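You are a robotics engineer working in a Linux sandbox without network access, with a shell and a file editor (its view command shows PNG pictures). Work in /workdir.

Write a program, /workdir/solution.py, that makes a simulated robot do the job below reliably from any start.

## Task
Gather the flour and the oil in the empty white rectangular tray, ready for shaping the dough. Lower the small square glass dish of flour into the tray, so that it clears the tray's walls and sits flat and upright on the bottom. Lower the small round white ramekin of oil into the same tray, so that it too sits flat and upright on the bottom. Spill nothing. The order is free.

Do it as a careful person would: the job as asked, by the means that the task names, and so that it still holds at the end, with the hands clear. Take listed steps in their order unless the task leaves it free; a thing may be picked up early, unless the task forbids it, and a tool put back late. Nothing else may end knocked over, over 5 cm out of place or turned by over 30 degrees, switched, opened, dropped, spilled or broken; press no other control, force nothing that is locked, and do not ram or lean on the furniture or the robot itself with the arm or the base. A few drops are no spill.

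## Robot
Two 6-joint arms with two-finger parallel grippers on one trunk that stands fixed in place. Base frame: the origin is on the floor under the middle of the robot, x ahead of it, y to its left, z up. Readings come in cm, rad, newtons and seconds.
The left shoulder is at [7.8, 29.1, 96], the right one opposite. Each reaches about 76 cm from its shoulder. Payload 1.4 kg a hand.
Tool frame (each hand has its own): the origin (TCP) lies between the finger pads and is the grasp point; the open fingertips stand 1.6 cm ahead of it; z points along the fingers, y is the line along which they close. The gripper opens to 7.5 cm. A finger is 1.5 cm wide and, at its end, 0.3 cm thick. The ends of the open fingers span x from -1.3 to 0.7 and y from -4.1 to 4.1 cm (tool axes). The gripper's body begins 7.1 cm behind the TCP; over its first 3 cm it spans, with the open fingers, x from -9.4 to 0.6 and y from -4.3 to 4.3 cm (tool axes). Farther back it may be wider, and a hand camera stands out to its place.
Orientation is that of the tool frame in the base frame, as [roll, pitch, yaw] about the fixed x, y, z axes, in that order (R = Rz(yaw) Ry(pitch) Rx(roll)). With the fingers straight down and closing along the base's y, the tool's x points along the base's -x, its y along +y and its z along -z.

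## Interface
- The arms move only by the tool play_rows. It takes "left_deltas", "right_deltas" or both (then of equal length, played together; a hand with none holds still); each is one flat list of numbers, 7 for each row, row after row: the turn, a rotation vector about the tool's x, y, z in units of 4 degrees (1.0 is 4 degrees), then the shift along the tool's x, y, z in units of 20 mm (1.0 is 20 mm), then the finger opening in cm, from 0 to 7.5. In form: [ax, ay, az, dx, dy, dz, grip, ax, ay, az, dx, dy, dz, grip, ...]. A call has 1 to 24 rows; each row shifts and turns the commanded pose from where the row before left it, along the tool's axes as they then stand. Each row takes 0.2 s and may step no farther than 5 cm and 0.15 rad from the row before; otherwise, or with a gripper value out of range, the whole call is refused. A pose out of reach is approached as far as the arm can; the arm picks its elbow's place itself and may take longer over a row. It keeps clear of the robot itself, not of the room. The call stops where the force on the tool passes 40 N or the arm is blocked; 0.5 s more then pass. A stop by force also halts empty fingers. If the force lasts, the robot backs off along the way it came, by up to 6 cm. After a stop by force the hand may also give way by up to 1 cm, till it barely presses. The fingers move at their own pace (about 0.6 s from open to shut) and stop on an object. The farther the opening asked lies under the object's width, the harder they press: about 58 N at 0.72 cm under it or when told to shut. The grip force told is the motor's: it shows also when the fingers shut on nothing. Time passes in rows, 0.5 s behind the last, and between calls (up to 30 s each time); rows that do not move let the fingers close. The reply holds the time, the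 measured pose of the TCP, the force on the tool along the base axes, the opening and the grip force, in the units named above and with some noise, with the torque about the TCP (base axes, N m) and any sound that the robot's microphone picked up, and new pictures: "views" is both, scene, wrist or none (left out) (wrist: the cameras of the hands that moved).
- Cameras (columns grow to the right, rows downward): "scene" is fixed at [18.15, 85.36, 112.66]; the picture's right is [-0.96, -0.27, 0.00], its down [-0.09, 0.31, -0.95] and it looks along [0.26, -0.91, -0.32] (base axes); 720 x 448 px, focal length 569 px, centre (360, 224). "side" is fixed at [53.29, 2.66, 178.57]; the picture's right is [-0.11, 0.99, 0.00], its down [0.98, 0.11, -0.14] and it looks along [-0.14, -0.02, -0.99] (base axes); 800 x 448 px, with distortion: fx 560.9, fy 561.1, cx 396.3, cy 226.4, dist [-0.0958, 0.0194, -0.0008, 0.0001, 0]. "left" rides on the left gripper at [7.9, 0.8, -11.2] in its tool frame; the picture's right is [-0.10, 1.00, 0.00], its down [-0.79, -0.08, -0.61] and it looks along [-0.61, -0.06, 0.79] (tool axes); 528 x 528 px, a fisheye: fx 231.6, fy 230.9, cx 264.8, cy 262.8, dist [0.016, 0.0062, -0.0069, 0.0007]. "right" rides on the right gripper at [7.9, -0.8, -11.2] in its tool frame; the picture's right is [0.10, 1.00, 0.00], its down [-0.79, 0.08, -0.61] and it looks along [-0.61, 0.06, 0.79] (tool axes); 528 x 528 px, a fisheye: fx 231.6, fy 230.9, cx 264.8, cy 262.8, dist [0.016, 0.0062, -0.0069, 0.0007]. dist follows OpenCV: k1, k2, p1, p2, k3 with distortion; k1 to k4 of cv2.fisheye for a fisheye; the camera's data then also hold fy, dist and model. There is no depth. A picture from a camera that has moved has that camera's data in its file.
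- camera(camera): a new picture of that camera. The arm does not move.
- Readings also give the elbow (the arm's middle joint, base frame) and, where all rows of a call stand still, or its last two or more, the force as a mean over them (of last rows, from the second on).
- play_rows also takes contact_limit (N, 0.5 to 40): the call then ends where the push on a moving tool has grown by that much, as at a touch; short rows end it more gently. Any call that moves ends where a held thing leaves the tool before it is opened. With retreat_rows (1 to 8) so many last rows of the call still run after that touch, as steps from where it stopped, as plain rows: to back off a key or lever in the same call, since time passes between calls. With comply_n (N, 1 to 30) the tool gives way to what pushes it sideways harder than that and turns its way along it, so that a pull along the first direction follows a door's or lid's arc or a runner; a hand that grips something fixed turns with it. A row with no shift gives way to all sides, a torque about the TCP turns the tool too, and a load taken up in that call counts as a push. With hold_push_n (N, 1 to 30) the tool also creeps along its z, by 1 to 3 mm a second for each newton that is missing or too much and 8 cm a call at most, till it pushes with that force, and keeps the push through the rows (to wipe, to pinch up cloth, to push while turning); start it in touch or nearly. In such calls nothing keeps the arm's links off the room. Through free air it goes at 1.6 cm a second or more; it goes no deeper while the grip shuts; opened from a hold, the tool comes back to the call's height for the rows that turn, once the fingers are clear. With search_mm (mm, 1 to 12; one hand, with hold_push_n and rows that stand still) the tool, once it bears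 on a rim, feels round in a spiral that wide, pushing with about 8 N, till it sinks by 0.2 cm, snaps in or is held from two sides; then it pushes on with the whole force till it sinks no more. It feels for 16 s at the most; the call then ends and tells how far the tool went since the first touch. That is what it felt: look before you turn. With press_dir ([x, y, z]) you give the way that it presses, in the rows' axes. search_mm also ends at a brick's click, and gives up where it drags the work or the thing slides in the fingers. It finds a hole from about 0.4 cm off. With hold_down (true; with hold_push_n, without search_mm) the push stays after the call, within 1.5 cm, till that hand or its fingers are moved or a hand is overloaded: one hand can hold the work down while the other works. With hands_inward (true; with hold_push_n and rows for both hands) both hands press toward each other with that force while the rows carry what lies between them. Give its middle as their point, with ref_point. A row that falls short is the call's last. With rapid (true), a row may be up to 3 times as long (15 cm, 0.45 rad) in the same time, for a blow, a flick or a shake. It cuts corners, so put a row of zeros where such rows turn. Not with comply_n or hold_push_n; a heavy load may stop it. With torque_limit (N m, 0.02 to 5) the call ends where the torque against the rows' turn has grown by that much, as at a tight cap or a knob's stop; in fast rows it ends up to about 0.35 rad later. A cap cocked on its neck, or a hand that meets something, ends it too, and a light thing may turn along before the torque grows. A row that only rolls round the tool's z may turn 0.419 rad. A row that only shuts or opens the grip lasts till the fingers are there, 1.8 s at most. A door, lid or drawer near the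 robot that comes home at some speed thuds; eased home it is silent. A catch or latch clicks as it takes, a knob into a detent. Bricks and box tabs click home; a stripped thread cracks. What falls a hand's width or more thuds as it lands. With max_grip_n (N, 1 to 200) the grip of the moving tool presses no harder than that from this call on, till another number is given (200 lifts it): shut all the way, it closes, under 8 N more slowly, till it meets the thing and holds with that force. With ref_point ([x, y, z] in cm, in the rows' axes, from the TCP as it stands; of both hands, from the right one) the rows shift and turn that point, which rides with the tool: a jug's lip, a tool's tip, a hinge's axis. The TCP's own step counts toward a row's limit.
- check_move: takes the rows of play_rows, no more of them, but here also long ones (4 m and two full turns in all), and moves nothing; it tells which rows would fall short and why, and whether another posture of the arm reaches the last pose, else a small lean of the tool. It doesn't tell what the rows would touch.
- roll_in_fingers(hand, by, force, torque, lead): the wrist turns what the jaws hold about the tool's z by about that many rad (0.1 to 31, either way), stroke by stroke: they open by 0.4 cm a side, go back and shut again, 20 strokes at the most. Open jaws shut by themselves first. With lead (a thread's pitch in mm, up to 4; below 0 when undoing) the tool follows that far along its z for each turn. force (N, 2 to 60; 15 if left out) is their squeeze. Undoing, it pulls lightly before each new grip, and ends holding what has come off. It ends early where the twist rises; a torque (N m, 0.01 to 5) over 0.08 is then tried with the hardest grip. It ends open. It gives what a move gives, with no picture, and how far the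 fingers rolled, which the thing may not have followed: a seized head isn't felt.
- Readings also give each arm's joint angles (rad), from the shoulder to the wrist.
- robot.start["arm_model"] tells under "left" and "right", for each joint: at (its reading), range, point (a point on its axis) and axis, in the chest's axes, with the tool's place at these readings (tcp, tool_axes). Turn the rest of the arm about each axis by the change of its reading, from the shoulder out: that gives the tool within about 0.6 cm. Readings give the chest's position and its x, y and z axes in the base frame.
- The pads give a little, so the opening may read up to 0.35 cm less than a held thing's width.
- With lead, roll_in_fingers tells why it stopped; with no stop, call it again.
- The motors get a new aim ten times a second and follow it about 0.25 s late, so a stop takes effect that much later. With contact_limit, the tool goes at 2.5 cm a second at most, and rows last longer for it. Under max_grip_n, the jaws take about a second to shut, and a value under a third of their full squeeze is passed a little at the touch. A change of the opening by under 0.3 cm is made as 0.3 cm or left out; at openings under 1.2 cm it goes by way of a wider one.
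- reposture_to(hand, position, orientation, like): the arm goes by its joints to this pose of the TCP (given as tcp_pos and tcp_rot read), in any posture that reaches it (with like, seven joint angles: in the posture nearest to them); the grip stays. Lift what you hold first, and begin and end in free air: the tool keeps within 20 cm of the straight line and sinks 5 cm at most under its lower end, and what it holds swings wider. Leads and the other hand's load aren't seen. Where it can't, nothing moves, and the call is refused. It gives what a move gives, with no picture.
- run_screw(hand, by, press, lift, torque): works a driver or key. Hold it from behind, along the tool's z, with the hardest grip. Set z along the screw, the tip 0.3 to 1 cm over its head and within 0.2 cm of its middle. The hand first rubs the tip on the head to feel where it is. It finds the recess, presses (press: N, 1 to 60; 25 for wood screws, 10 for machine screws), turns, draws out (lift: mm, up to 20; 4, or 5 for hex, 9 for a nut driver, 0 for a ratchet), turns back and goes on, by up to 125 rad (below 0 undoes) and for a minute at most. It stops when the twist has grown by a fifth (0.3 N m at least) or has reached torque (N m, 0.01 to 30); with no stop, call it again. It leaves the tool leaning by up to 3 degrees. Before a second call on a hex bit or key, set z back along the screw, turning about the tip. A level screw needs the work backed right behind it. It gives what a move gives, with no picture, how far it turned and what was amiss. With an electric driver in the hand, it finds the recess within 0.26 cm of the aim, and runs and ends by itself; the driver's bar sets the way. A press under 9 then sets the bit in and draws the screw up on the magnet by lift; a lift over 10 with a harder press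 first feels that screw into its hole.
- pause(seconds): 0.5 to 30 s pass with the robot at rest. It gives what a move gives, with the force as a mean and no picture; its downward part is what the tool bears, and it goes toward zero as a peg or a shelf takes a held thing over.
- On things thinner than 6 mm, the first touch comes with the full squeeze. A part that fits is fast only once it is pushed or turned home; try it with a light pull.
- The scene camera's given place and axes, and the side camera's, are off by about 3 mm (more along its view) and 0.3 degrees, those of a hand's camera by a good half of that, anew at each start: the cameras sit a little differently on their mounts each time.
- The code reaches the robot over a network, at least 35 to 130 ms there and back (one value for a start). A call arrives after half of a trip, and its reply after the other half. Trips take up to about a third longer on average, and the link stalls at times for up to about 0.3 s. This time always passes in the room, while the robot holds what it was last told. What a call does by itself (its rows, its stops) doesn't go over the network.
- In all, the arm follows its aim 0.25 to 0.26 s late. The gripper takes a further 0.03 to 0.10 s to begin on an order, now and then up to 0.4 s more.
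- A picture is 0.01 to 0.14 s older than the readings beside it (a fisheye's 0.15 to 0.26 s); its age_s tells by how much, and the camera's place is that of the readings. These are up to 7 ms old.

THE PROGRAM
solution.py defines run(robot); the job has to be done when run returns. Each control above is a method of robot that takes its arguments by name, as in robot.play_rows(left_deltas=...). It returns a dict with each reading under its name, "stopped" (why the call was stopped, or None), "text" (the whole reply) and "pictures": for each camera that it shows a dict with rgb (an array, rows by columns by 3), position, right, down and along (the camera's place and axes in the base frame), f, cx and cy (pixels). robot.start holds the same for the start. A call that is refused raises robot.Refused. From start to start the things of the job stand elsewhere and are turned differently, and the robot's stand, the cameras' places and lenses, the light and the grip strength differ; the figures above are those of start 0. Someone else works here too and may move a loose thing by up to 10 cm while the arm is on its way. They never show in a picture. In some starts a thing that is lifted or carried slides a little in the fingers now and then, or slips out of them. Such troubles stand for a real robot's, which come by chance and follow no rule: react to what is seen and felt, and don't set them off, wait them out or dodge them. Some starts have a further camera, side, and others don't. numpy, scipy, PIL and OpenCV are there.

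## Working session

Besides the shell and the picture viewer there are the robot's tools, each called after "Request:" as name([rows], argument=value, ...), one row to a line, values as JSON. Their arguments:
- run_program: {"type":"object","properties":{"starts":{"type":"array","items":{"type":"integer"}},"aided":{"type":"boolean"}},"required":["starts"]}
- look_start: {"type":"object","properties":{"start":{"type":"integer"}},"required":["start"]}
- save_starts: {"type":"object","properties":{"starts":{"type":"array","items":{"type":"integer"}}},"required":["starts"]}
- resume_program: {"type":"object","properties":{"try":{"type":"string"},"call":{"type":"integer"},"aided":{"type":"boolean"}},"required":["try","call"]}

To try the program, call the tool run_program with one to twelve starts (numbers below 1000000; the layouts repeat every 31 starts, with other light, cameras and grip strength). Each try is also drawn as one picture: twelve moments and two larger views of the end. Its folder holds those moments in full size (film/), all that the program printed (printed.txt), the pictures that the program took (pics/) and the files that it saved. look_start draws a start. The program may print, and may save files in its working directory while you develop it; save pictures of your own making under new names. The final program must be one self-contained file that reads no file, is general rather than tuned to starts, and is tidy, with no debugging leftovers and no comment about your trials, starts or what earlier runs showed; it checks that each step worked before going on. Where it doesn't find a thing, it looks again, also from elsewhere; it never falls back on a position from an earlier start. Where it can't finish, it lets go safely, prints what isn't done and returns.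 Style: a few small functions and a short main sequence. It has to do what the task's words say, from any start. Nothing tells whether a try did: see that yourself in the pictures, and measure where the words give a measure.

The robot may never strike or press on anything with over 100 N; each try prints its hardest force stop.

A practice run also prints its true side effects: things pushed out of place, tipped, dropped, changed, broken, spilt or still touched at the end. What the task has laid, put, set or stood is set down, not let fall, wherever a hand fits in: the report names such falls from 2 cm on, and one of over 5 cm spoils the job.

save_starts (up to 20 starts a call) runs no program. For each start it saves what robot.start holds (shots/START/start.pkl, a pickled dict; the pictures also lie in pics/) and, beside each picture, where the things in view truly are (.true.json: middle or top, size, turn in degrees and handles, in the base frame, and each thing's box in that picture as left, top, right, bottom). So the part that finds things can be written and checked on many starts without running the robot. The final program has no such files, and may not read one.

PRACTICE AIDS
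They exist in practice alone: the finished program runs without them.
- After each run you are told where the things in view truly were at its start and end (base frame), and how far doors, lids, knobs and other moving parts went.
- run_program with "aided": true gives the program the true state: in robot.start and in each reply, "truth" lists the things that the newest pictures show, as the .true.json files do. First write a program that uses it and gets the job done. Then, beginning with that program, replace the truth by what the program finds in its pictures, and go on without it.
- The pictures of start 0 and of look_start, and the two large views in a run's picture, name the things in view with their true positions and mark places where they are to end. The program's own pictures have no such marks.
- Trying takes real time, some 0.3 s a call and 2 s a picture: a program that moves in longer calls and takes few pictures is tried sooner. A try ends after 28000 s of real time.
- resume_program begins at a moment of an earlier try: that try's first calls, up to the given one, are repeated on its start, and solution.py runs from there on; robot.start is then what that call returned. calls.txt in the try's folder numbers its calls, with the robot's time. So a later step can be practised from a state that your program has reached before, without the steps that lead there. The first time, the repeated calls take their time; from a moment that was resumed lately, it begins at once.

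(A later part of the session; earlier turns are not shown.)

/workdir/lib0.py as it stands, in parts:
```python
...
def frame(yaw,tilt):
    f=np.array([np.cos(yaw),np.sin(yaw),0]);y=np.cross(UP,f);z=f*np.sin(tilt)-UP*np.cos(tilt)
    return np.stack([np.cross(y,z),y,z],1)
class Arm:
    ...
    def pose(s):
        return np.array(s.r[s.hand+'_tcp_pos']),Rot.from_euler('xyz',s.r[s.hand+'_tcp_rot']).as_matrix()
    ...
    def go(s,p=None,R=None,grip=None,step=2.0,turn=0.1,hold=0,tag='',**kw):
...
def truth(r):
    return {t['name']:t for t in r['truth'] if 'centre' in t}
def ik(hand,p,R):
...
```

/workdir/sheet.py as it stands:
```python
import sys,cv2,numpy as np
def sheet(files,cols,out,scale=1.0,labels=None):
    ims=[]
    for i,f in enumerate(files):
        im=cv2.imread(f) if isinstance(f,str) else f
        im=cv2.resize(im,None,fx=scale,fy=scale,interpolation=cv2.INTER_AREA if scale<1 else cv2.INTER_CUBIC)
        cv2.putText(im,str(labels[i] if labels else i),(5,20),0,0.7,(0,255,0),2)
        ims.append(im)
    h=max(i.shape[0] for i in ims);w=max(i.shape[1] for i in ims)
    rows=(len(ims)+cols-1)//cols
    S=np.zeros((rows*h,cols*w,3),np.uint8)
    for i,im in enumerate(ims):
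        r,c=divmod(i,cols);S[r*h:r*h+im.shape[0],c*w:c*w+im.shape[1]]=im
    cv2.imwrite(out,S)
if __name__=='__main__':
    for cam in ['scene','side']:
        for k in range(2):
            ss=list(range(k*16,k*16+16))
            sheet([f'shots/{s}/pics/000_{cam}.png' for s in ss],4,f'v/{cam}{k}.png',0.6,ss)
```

Request:
run_program(starts=[0], aided=true)

```text
start 0: the program ran to its end; ended at 46 s after 59 calls; force stops 0; side effects: none; picture: runs/004_start0/film.png
truly, at the start (base frame, cm): flour tub middle [47.2, 6.8, 78.6], turned -31.0 degrees; dough tray top [49.1, 27.7, 76.4], turned 101.0 degrees; oil dish middle [58.7, -22.1, 78.3], turned 6.0 degrees; dough tray middle [49.1, 27.7, 78.5], turned 101.0 degrees
truly, at the end (base frame, cm): flour tub middle [47.7, 5.3, 78.6], turned -31.0 degrees; dough tray top [49.1, 27.7, 76.4], turned 101.0 degrees; oil dish middle [58.7, -22.1, 78.3], turned 6.0 degrees; mozzarella piece middle [73.4, 13.1, 79.5], turned -87.0 degrees; mozzarella piece middle [73.2, 15.5, 79.4], turned -80.0 degrees; mozzarella piece middle [74.7, 11.5, 78.4], turned -98.0 degrees; dough tray middle [49.1, 27.7, 78.5], turned 101.0 degrees; mozzarella piece middle [76.4, 10.8, 80.5], turned -89.0 degrees; mozzarella piece middle [74.7, 13.9, 77.8], turned -88.0 degrees; mozzarella piece middle [75.3, 15.8, 79.1], turned -92.0 degrees; mozzarella piece middle [77.1, 13.7, 80.1], turned -56.0 degrees; mozzarella piece middle [77.5, 11.1, 78.5], turned -95.0 degrees; mozzarella piece middle [78.8, 10.2, 79.8], turned -91.0 degrees; mozzarella piece middle [74.9, 18.5, 79.0], turned -100.0 degrees; mozzarella piece middle [77.8, 13.7, 78.6], turned -84.0 degrees; mozzarella piece middle [76.3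, 16.5, 77.8], turned -104.0 degrees
 g 3.0 0.2 
shut t 31.8 p [51.38  4.77 81.4 ] err [-0.11  0.55  1.4 ] [2.02 0.38 0.2 ] F [3.5, 1.9, 3.8] T [0.0, 0.47, 0.11] g 0.68 57.9 
lift t 34.1 p [51.04  3.92 82.98] err [-0.45 -0.3  -1.02] [-1.    1.25 -0.16] F [4.9, 2.5, -2.5] T [0.0, -0.07, -0.04] g 0.65 57.7 
{'name': 'flour tub', 'centre': [47.2, 5.6, 79.6], 'size': [10.7, 10.9, 5.2], 'yaw': -31.0, 'tilt': 12, 'foot_top_z': [75.7, 83.5]}
hold t 37.1 p [51.06  3.89 82.95] err [-0.43 -0.33 -1.05] [-1.    1.25 -0.16] F [-0.5, 0.0, -1.7] T [0.0, -0.12, -0.06] g 0.62 58.2 
{'name': 'flour tub', 'centre': [47.2, 5.6, 79.6], 'size': [10.7, 10.9, 5.2], 'yaw': -30.0, 'tilt': 12, 'foot_top_z': [75.6, 83.5]}
lower t 38.2 p [51.15  3.81 82.76] err [-0.34 -0.41 -0.24] [-0.84  1.09 -0.18] F [9.0, 5.5, 0.7] T [0.0, 0.1, -0.03] g 0.65 58.0 
{'name': 'flour tub', 'centre': [47.3, 5.5, 79.5], 'size': [10.7, 10.9, 5.2], 'yaw': -31.0, 'tilt': 11, 'foot_top_z': [75.7, 83.3]}
lower t 39.2 p [51.36  3.66 82.19] err [-0.13 -0.56  0.19] [-0.62  0.9  -0.26] F [10.0, 5.1, 1.7] T [0.12, 0.14, 0.11] g 0.65 58.0 
{'name': 'flour tub', 'centre': [47.4, 5.4, 79.2], 'size': [10.7, 10.9, 5.2], 'yaw': -31.0, 'tilt': 7, 'foot_top_z': [75.8, 82.7]}
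lower t 40.3 p [51.54  3.65 81.82] err [ 0.05 -0.57  0.82] [-0.13  0.6  -0.38] F [-0.5, -0.5, 3.5] T [0.26, 0.18, 0.12] g 0.65 58.2 
{'name': 'flour tub', 'centre': [47.6, 5.4, 79.1], 'size': [10.7, 10.9, 5.2], 'yaw': -31.0, 'tilt': 5, 'foot_top_z': [75.8, 82.3]}
lower t 41.4 p [51.68  3.62 81.51] err [ 0.19 -0.6   1.51] [ 0.75  1.04 -0.39] F [8.6, 3.6, 4.9] T [0.31, 0.46, 0.2] g 0.65 58.5 
{'name': 'flour tub', 'centre': [47.6, 5.4, 78.9], 'size': [10.7, 10.9, 5.2], 'yaw': -30.0, 'tilt': 4, 'foot_top_z': [75.9, 81.9]}
lower t 42.4 p [51.75  3.57 81.3 ] err [ 0.26 -0.65  2.3 ] [ 1.17  0.96 -0.42] F [7.5, 0.9, 8.1] T [0.35, 0.67, 0.28] g 0.68 57.7 
{'name': 'flour tub', 'centre': [47.7, 5.4, 78.8], 'size': [10.7, 10.9, 5.2], 'yaw': -30.0, 'tilt': 3, 'foot_top_z': [75.9, 81.7]}
open t 44.5 p [51.79  3.52 81.45] err [ 0.3  -0.7   2.45] [ 1.87  1.32 -0.38] F [1.7, 0.4, 1.1] T [-0.01, 0.06, -0.02] g 2.45 0.0 
{'name': 'flour tub', 'centre': [47.7, 5.3, 78.6], 'size': [10.7, 10.9, 5.2], 'yaw': -31.0, 'tilt': 0, 'foot_top_z': [76.0, 81.2]}
up t 46.0 p [51.74  4.34 86.87] err [0.25 0.12 0.87] [ 1.12 -0.88  0.25] F [-9.5, -6.5, -1.2] T [0.09, -0.03, 0.03] g 2.45 0.0 
{'name': 'flour tub', 'centre': [47.7, 5.3, 78.6], 'size': [10.7, 10.9, 5.2], 'yaw': -31.0, 'tilt': 0, 'foot_top_z': [76.0, 81.2]}
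```

```bash
cd /workdir; R=runs/004_start0; grep -v "^{'name" $R/printed.txt | cut -c1-260 | sed -n '1p;6,9p;17,24p;28,50p'; ls $R/pics/*.png | tr '\n' ' '
```

```text
park t 1.8 p [ 25.03  37.96 100.06] err [ 0.03 -0.04  0.06] [ 0.35 -0.43 -0.31] F [2.1, 1.7, 2.1] T [-0.04, 0.05, -0.04] g 7.5 0.1 
20 56.0 (array([ 0.35,  1.21,  0.64,  0.94, -0.  ,  0.  ]), np.float64(50.5665502360322)) every row is in reach
20 56.5 (array([ 0.35,  1.27,  0.53,  0.99, -0.  , -0.  ]), np.float64(51.06017926193083)) every row is in reach
20 57.0 (array([ 0.35,  1.36,  0.34,  1.09, -0.  , -0.  ]), np.float64(51.55393107948077)) every row is in reach
20 57.5 (array([ 0.35,  1.41,  0.24,  1.14, -0.  ,  0.  ]), np.float64(52.04780219409072)) right hand would fall short: row 1 (row 1: the arm can't take that pose from this posture; short by 1.1 cm and 0.017 rad; no clear posture reaches the last pose from her
20 61.5 (array([ 0.35,  1.43,  0.24,  1.13, -0.  ,  0.  ]), np.float64(56.00268690995042)) right hand would fall short: row 1 (row 1: the arm can't take that pose from this posture; short by 9.1 cm and 0.105 rad; no clear posture reaches the last pose from her
60 69.0 (array([ 0.35,  1.23,  0.95, -0.08,  0.  , -0.  ]), np.float64(48.38972414111474)) every row is in reach
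60 69.5 (array([ 0.35,  1.26,  0.89, -0.05, -0.  ,  0.  ]), np.float64(48.889720923730394)) every row is in reach
60 70.0 (array([ 0.35,  1.29,  0.83, -0.02,  0.  , -0.  ]), np.float64(49.38971777148865)) every row is in reach
60 70.5 (array([ 0.35,  1.32,  0.76,  0.01,  0.  , -0.  ]), np.float64(49.889714682430906)) every row is in reach
60 71.0 (array([ 0.35,  1.36,  0.68,  0.06,  0.  , -0.  ]), np.float64(50.389711654676326)) every row is in reach
60 71.5 (array([ 0.35,  1.41,  0.58,  0.11,  0.  , -0.  ]), np.float64(50.88970868641795)) every row is in reach
60 72.0 (array([ 0.35,  1.48,  0.43,  0.18,  0.  , -0.  ]), np.float64(51.38970577591919)) every row is in reach
{'stopped': None, 'text': 'right hand would fall short: row 1 (row 1: the arm is stretched; short by 2.2 cm and 0.052 rad; no clear posture reaches the last pose from here; it does with the tool turned by [0.175, -0.489, 0.0] rad about the base axes)', 'right 
over t 8.4 p [43.19  2.41 92.29] err [-0.01 -0.39  0.29] [-0.51 -0.03 -0.72] F [-8.0, -7.9, -2.6] T [-0.01, 0.05, 0.0] g 0.0 44.8 
over2 t 10.0 p [47.45  6.64 86.55] err [ 0.25 -0.16  0.55] [ 0.25 -0.55 -0.17] F [-12.9, -10.0, -2.2] T [0.04, -0.12, -0.05] g 0.0 44.1 
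probe t 11.5 p [47.41  6.77 84.82] err [ 0.21 -0.03  0.82] [ 0.22 -0.59 -0.08] F [1.5, 0.2, 1.2] T [-0.11, 0.05, 0.01] g 0.0 44.5 
probe t 12.5 p [47.51  6.84 84.04] err [0.31 0.04 1.04] [ 0.39 -0.75 -0.1 ] F [0.0, -0.5, 1.0] T [-0.03, -0.01, -0.02] g 0.0 44.1 
probe t 13.6 p [47.44  6.77 82.75] err [ 0.24 -0.03  0.75] [ 0.15 -0.49 -0.17] F [-6.7, -6.7, 0.6] T [-0.02, -0.05, 0.03] g 0.0 44.4 
probe t 14.4 p [47.48  6.84 82.3 ] err [0.28 0.04 0.8 ] [ 0.3 -0.7 -0.1] F [-4.6, -3.8, 1.6] T [-0.04, 0.01, 0.02] g 0.0 44.9 
probe t 15.3 p [47.63  6.86 82.05] err [0.43 0.06 1.05] [ 0.49 -0.93 -0.15] F [-6.0, -3.9, 1.7] T [-0.05, 0.01, -0.02] g 0.0 44.5 
probe t 16.1 p [47.74  7.1  81.76] err [0.54 0.3  1.26] [ 0.83 -1.37 -0.14] F [2.9, 2.9, 3.0] T [-0.1, 0.07, 0.01] g 0.0 44.5 
probe t 16.9 p [47.81  7.15 81.49] err [0.61 0.35 1.49] [ 1.05 -1.56 -0.05] F [3.4, 2.4, 2.5] T [-0.07, 0.01, 0.01] g 0.0 44.8 
probe t 17.8 p [47.85  7.19 81.02] err [0.65 0.39 1.52] [ 1.24 -1.68 -0.11] F [-3.3, -3.1, 3.9] T [-0.08, -0.03, -0.02] g 0.0 44.8 
probe t 18.6 p [47.96  7.22 80.74] err [0.76 0.42 1.74] [ 1.34 -1.86 -0.16] F [1.2, 0.7, 4.2] T [-0.06, 0.01, -0.03] g 0.0 44.5 
zero t 19.9 p [47.95  7.22 80.73] err [0.75 0.42 1.73] [ 1.34 -1.86 -0.16] F [0.6, 0.0, 3.3] T [-0.08, -0.01, 0.0] g 0.0 44.5 
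up t 21.4 p [47.03  6.43 84.93] err [-0.17 -0.37 -1.07] [-0.95  0.79 -0.1 ] F [-5.5, -4.8, -2.8] T [0.03, -0.07, -0.01] g 0.0 44.5 
 t 22.2 p [47.02  6.48 84.97] err [-0.18 -0.32 -1.03] [-0.95  0.79 -0.1 ] F [0.3, -1.7, -2.4] T [0.0, -0.04, -0.01] g 0.0 44.5 
{'flour tub': {'name': 'flour tub', 'centre': [47.2, 6.8, 78.6], 'size': [10.7, 10.9, 5.2], 'yaw': -31.0, 'tilt': 0, 'foot_top_z': [76.0, 81.2]}, 'oil dish': {'name': 'oil dish', 'centre': [58.7, -22.1, 78.3], 'size': [9.0, 8.8, 4.6], 'yaw': 6.0, 'tilt': 0, 'f
wall t 23.6 p [51.42  4.31 85.5 ] err [-0.07  0.09  0.5 ] [ 0.38 -0.33 -0.33] F [-11.3, -7.8, -1.6] T [0.04, -0.07, -0.07] g 3.0 0.1 
down t 25.1 p [51.41  4.34 83.49] err [-0.08  0.12  0.49] [ 0.14 -0.18 -0.33] F [5.8, 5.0, 1.3] T [-0.01, 0.08, -0.06] g 3.0 0.3 
down t 26.2 p [51.48  4.25 82.41] err [-0.01  0.03  0.41] [ 0.08 -0.27 -0.33] F [9.1, 7.3, 0.3] T [-0.11, 0.08, -0.08] g 3.0 0.0 
down t 27.4 p [51.59  4.33 81.67] err [0.1  0.11 0.67] [ 0.37 -0.56 -0.2 ] F [8.9, 6.7, 0.6] T [-0.05, 0.08, -0.09] g 3.0 0.1 
down t 28.2 p [51.69  4.42 81.42] err [0.2  0.2  0.92] [ 0.54 -0.84 -0.33] F [6.3, 4.7, 1.6] T [-0.05, 0.04, -0.05] g 3.0 0.0 
down t 29.1 p [51.71  4.47 81.02] err [0.22 0.25 1.02] [ 0.68 -1.05 -0.27] F [-2.9, -1.6, 2.3] T [-0.03, 0.04, -0.03] g 3.0 0.0 
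 t 29.9 p [51.72  4.47 81.02] err [0.23 0.25 1.02] [ 0.68 -1.05 -0.27] F [-0.6, 0.5, 2.7] T [-0.04, 0.03, -0.02] g 3.0 0.2 
runs/004_start0/pics/000_left.png runs/004_start0/pics/000_right.png runs/004_start0/pics/000_scene.png runs/004_start0/pics/000_side.png runs/004_start0/pics/030_right.png runs/004_start0/pics/030_scene.png runs/004_start0/pics/033_right.png runs/004_start0/pics/038_right.png runs/004_start0/pics/041_right.png runs/004_start0/pics/041_scene.png runs/004_start0/pics/043_scene.png runs/004_start0/pics/044_right.png runs/004_start0/pics/044_scene.png runs/004_start0/pics/051_right.png runs/004_start0/pics/051_scene.png runs/004_start0/pics/052_right.png runs/004_start0/pics/052_scene.png runs/004_start0/pics/053_right.png runs/004_start0/pics/053_scene.png runs/004_start0/pics/054_side.png runs/004_start0/pics/055_scene.png runs/004_start0/pics/056_scene.png runs/004_start0/pics/057_scene.png runs/004_start0/pics/058_scene.png runs/004_start0/pics/059_scene.png runs/004_start0/pics/060_scene.png runs/004_start0/pics/061_right.png runs/004_start0/pics/061_scene.png runs/004_start0/pics/062_right.png runs/004_start0/pics/062_scene.png 
```

```bash
cd /workdir; python3 -c "
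from sheet import *
P='runs/004_start0/pics/'
a=[cv2.resize(cv2.imread(P+'%s_scene.png'%k)[130:310,220:420],None,fx=2.2,fy=2.2,interpolation=cv2.INTER_CUBIC) for k in ['041','051','052','053']]
b=[cv2.resize(cv2.imread(P+'%s_right.png'%k)[120:340,190:434],None,fx=1.8,fy=1.8,interpolation=cv2.INTER_CUBIC) for k in ['041','051','052','053']]
sheet(a+b,4,'v/g.png')"
```

```text
(no output)
```

View /workdir/v/g.png

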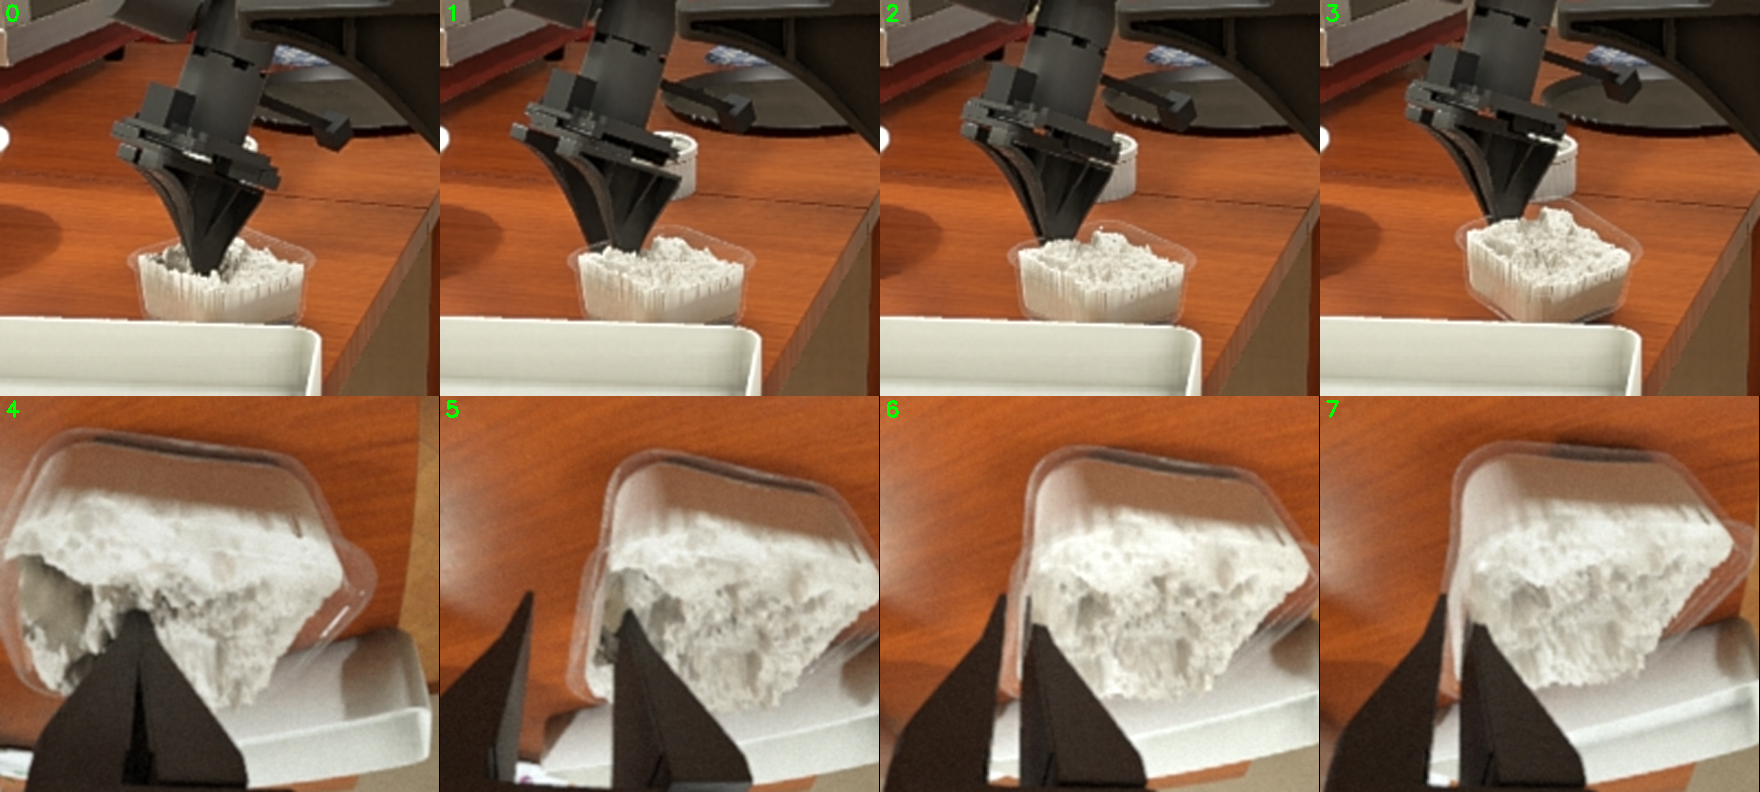

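```bash
cd /workdir; cat > vis0.py <<'E'
import numpy as np,cv2,pickle,json,glob
from scipy.spatial.transform import Rotation as Rot
def project(c,P):
    X=(P-c['position'])@np.array([c['right'],c['down'],c['along']]).T
    x,y,z=X[...,0],X[...,1],X[...,2];k=c.get('dist',np.zeros(5))
    if c.get('model')=='fisheye':
        rho=np.hypot(x,y)+1e-9;t=np.arctan2(rho,z);s=t*np.polyval([*k[::-1],1],t*t)/rho
        u,v=x*s,y*s
    else:
        x,y=x/z,y/z;r=x*x+y*y;s=1+k[0]*r+k[1]*r*r+k[4]*r**3
        u=x*s+2*k[2]*x*y+k[3]*(r+2*x*x);v=y*s+k[2]*(r+2*y*y)+2*k[3]*x*y
    return np.stack([c['cx']+c['f']*u,c['cy']+c.get('fy',c['f'])*v],-1)
def load(s):
    d=pickle.load(open(f'shots/{s}/start.pkl','rb'));T={}
    for f in glob.glob(f'shots/{s}/pics/*.true.json'):
        for t in json.load(open(f))['things']:
            if 'centre' in t: T[t['name']]=t
    return d,T
def rz(a): return Rot.from_euler('z',a).as_matrix()
E
cat > avg.py <<'E'
from vis0 import *
from sheet import sheet
out=[]
D=[load(s) for s in range(40)]
for name,h,ext in [('flour tub',4.0,7),('flour tub',5.1,7),('oil dish',4.6,7),('dough tray',5,16)]:
    g=np.linspace(-ext,ext,421);X,Y=np.meshgrid(g,-g);A=[]
    for d,T in D:
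        t=T[name];P=np.stack([X,Y,0*X+h],-1)@rz(np.radians(t['yaw'])).T+[*t['centre'][:2],76]
        c=d['pictures']['side'];uv=(project(c,P)-0.5).astype(np.float32)
        im=cv2.remap(c['rgb'],uv,None,cv2.INTER_CUBIC).astype(np.float32)
        A.append(im)
    ref=np.median(A,0)
    for it in range(2):
        B=[]
        for im in A:
            m=cv2.matchTemplate(im[...,2],ref[30:-30,30:-30,2].astype(np.float32),cv2.TM_CCOEFF_NORMED);p=np.array(cv2.minMaxLoc(m)[3])-30
            B.append(cv2.warpAffine(im,np.float32([[1,0,-p[0]],[0,1,-p[1]]]),(421,421),borderMode=cv2.BORDER_REPLICATE))
        ref=np.median(B,0)
    im=np.ascontiguousarray(ref.clip(0,255).astype(np.uint8)[...,::-1])
    for v in range(-ext,ext+1):
        u=int((v+ext)/2/ext*420);cv2.line(im,(u,205),(u,215),(255,0,0));cv2.line(im,(205,u),(215,u),(255,0,0))
    out.append(im)
    print(name,h);w=ref[...,2]
    for prof in (w[200:220].mean(0),w[:,200:220].mean(1)):
        th=(prof[:10].mean()+prof.max())/2;i=np.where(prof>th)[0];print(g[i[0]],g[i[-1]])
sheet(out,4,'v/g.png')
E
python3 avg.py
```

```text
flour tub 4.0
-4.6 4.6
-4.666666666666666 4.699999999999999
flour tub 5.1
-4.566666666666666 4.533333333333333
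-4.6 4.666666666666666
oil dish 4.6
-4.5 4.533333333333333
-4.533333333333333 4.533333333333333
dough tray 5
-8.60952380952381 8.380952380952383
-13.561904761904762 13.63809523809524
```

View /workdir/v/g.png

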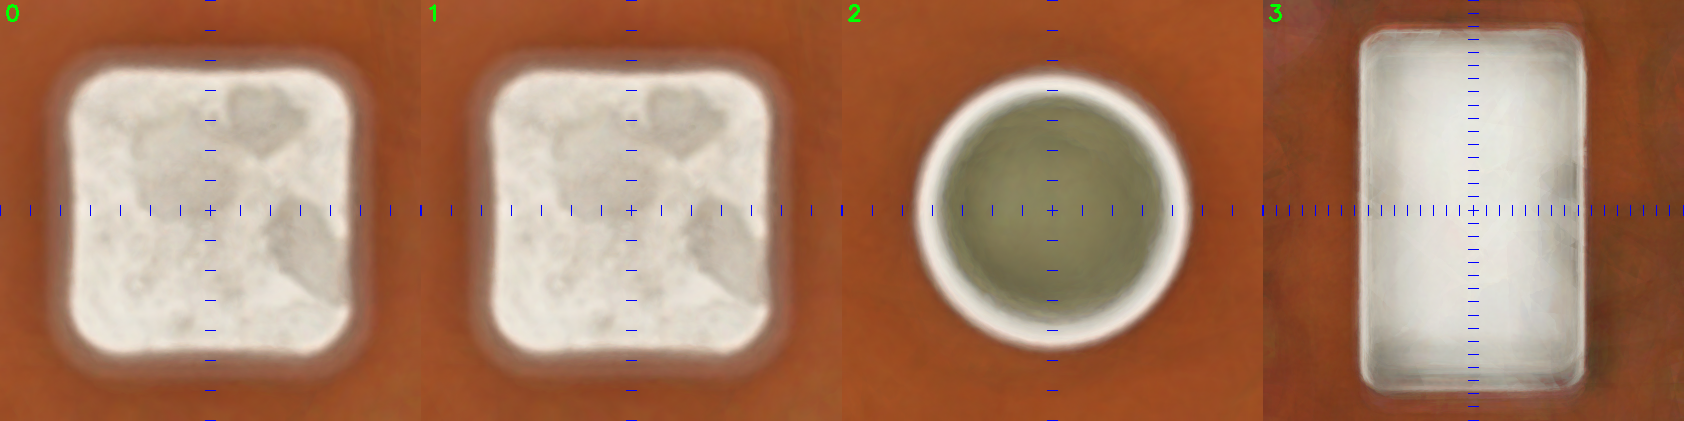

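```bash
cd /workdir; cat >> lib0.py <<'E'
class Log:
    def __init__(s,robot):
        s.robot=robot;s.start=robot.start;s.Refused=robot.Refused;s.n=0;s.tag='';s.save('start',{},robot.start)
    def save(s,name,kw,r):
        d=dict(r);d['call']=name;d['kw']=kw;d['tag']=s.tag
        d['pictures']={k:{**p,'rgb':cv2.imencode('.png',p['rgb'])[1]} for k,p in (r.get('pictures') or {}).items()}
        pickle.dump(d,open('log%03d.pkl'%s.n,'wb'));s.n+=1
    def __getattr__(s,name):
        def f(**kw):
            r=getattr(s.robot,name)(**kw);s.save(name,kw,r);return r
        return f
def reach(a,p,R=None,tag='',n=2,tol=0.2,**kw):
    R=a.R if R is None else R
    a.robot.tag=tag
    v=kw.pop('views','none')
    a.go(p,R,tag=tag,**kw)
    for i in range(n):
        e=np.array(p)-a.pose()[0]
        if np.linalg.norm(e)<tol:break
        a.go(a.p+e,tag=tag+'+',step=1)
    if v!='none':a.go(views=v,tag=tag+' pic')
E
cat > e3.py <<'E'
def pick(T,name):
    c=np.array(T[name]['centre']);best=None
    flour=name=='flour tub'
    for hand in ['left','right']:
      for yaw in (np.radians(T[name]['yaw']+np.arange(4)*90) if flour else np.radians(np.arange(0,360,10))):
        for side in(1,-1):
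          for tl in range(20,66,2):
            R=frame(yaw,np.radians(tl));p=c-side*R[:,1]*(4.95 if flour else 4.15);p[2]=80.5 if flour else 80.0
            q,D=ik(hand,p+[0,0,3],R)
            if D<51 and abs(q[5])<1.6 and abs(q[3])<1.45:
                cost=tl+10*abs(q[5])+0.1*D
                if best is None or cost<best[0]:best=(cost,hand,p,R,side,tl,yaw)
                break
    return best
def run(robot):
    robot=Log(robot);T=truth(robot.start)
    A={h:Arm(robot,h) for h in('left','right')}
    def polar(h,az,d,z,tl):
        s=1 if h=='left' else -1;az=np.radians(az)
        return np.array([6+d*np.cos(az),30*s+d*np.sin(az),z]),frame(az,np.radians(tl))
    robot.tag='survey'
    A['right'].go(*polar('right',-30,35,110,25),step=4,views='wrist',tag='survey')
    A['left'].go(*polar('left',-25,35,110,25),step=4,views='wrist',tag='survey')
    A['left'].go(*polar('left',15,30,105,15),step=4,views='wrist',tag='survey')
    A['right'].go(*polar('right',20,42,112,30),step=4,views='wrist',tag='survey')
    A['right'].go(*polar('right',-15,30,105,15),step=4,tag='park')
    for name in['flour tub','oil dish']:
        _,hand,p,R,side,tl,yaw=pick(T,name);a=A[hand];print(name,hand,p,side,tl,np.degrees(yaw))
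        back=-np.array([np.cos(yaw),np.sin(yaw),0])
        def tr(): t=truth(a.r).get(name,{});print('   ==>',[t.get(k) for k in('centre','yaw','tilt','foot_top_z')])
        robot.tag=name+' look';a.go(p+[0,0,12]+back*2,R,grip=3,step=4,views='wrist',tag='look')
        reach(a,p+[0,0,4],tag=name+' hover',views='wrist')
        reach(a,p,tag=name+' down',step=1,views='wrist',n=1)
        robot.tag=name+' shut';a.go(grip=0,hold=4,views='wrist',tag='shut');tr()
        robot.tag=name+' lift';a.go(a.p+[0,0,7],step=.7,views='both',tag='lift');tr()
        a.go(hold=15,views='wrist',tag='hold');tr()
        f=-back
        a.go(R=Rot.from_rotvec(f*side*np.radians(10)).as_matrix()@R,turn=0.03,views='both',tag='roll');tr()
        reach(a,p+[0,0,0.3],tag=name+' lower',step=.7,views='wrist',n=1);tr()
        robot.tag=name+' open';a.go(grip=2.5,hold=3,views='wrist',tag='open');tr()
        a.go(a.p+[0,0,8],views='wrist',tag='up');tr()
        a.go(*polar(hand,15 if hand=='left' else -15,30,105,15),step=4,tag='park')
E
cat lib0.py e3.py > solution.py
```

```text
(no output)
```

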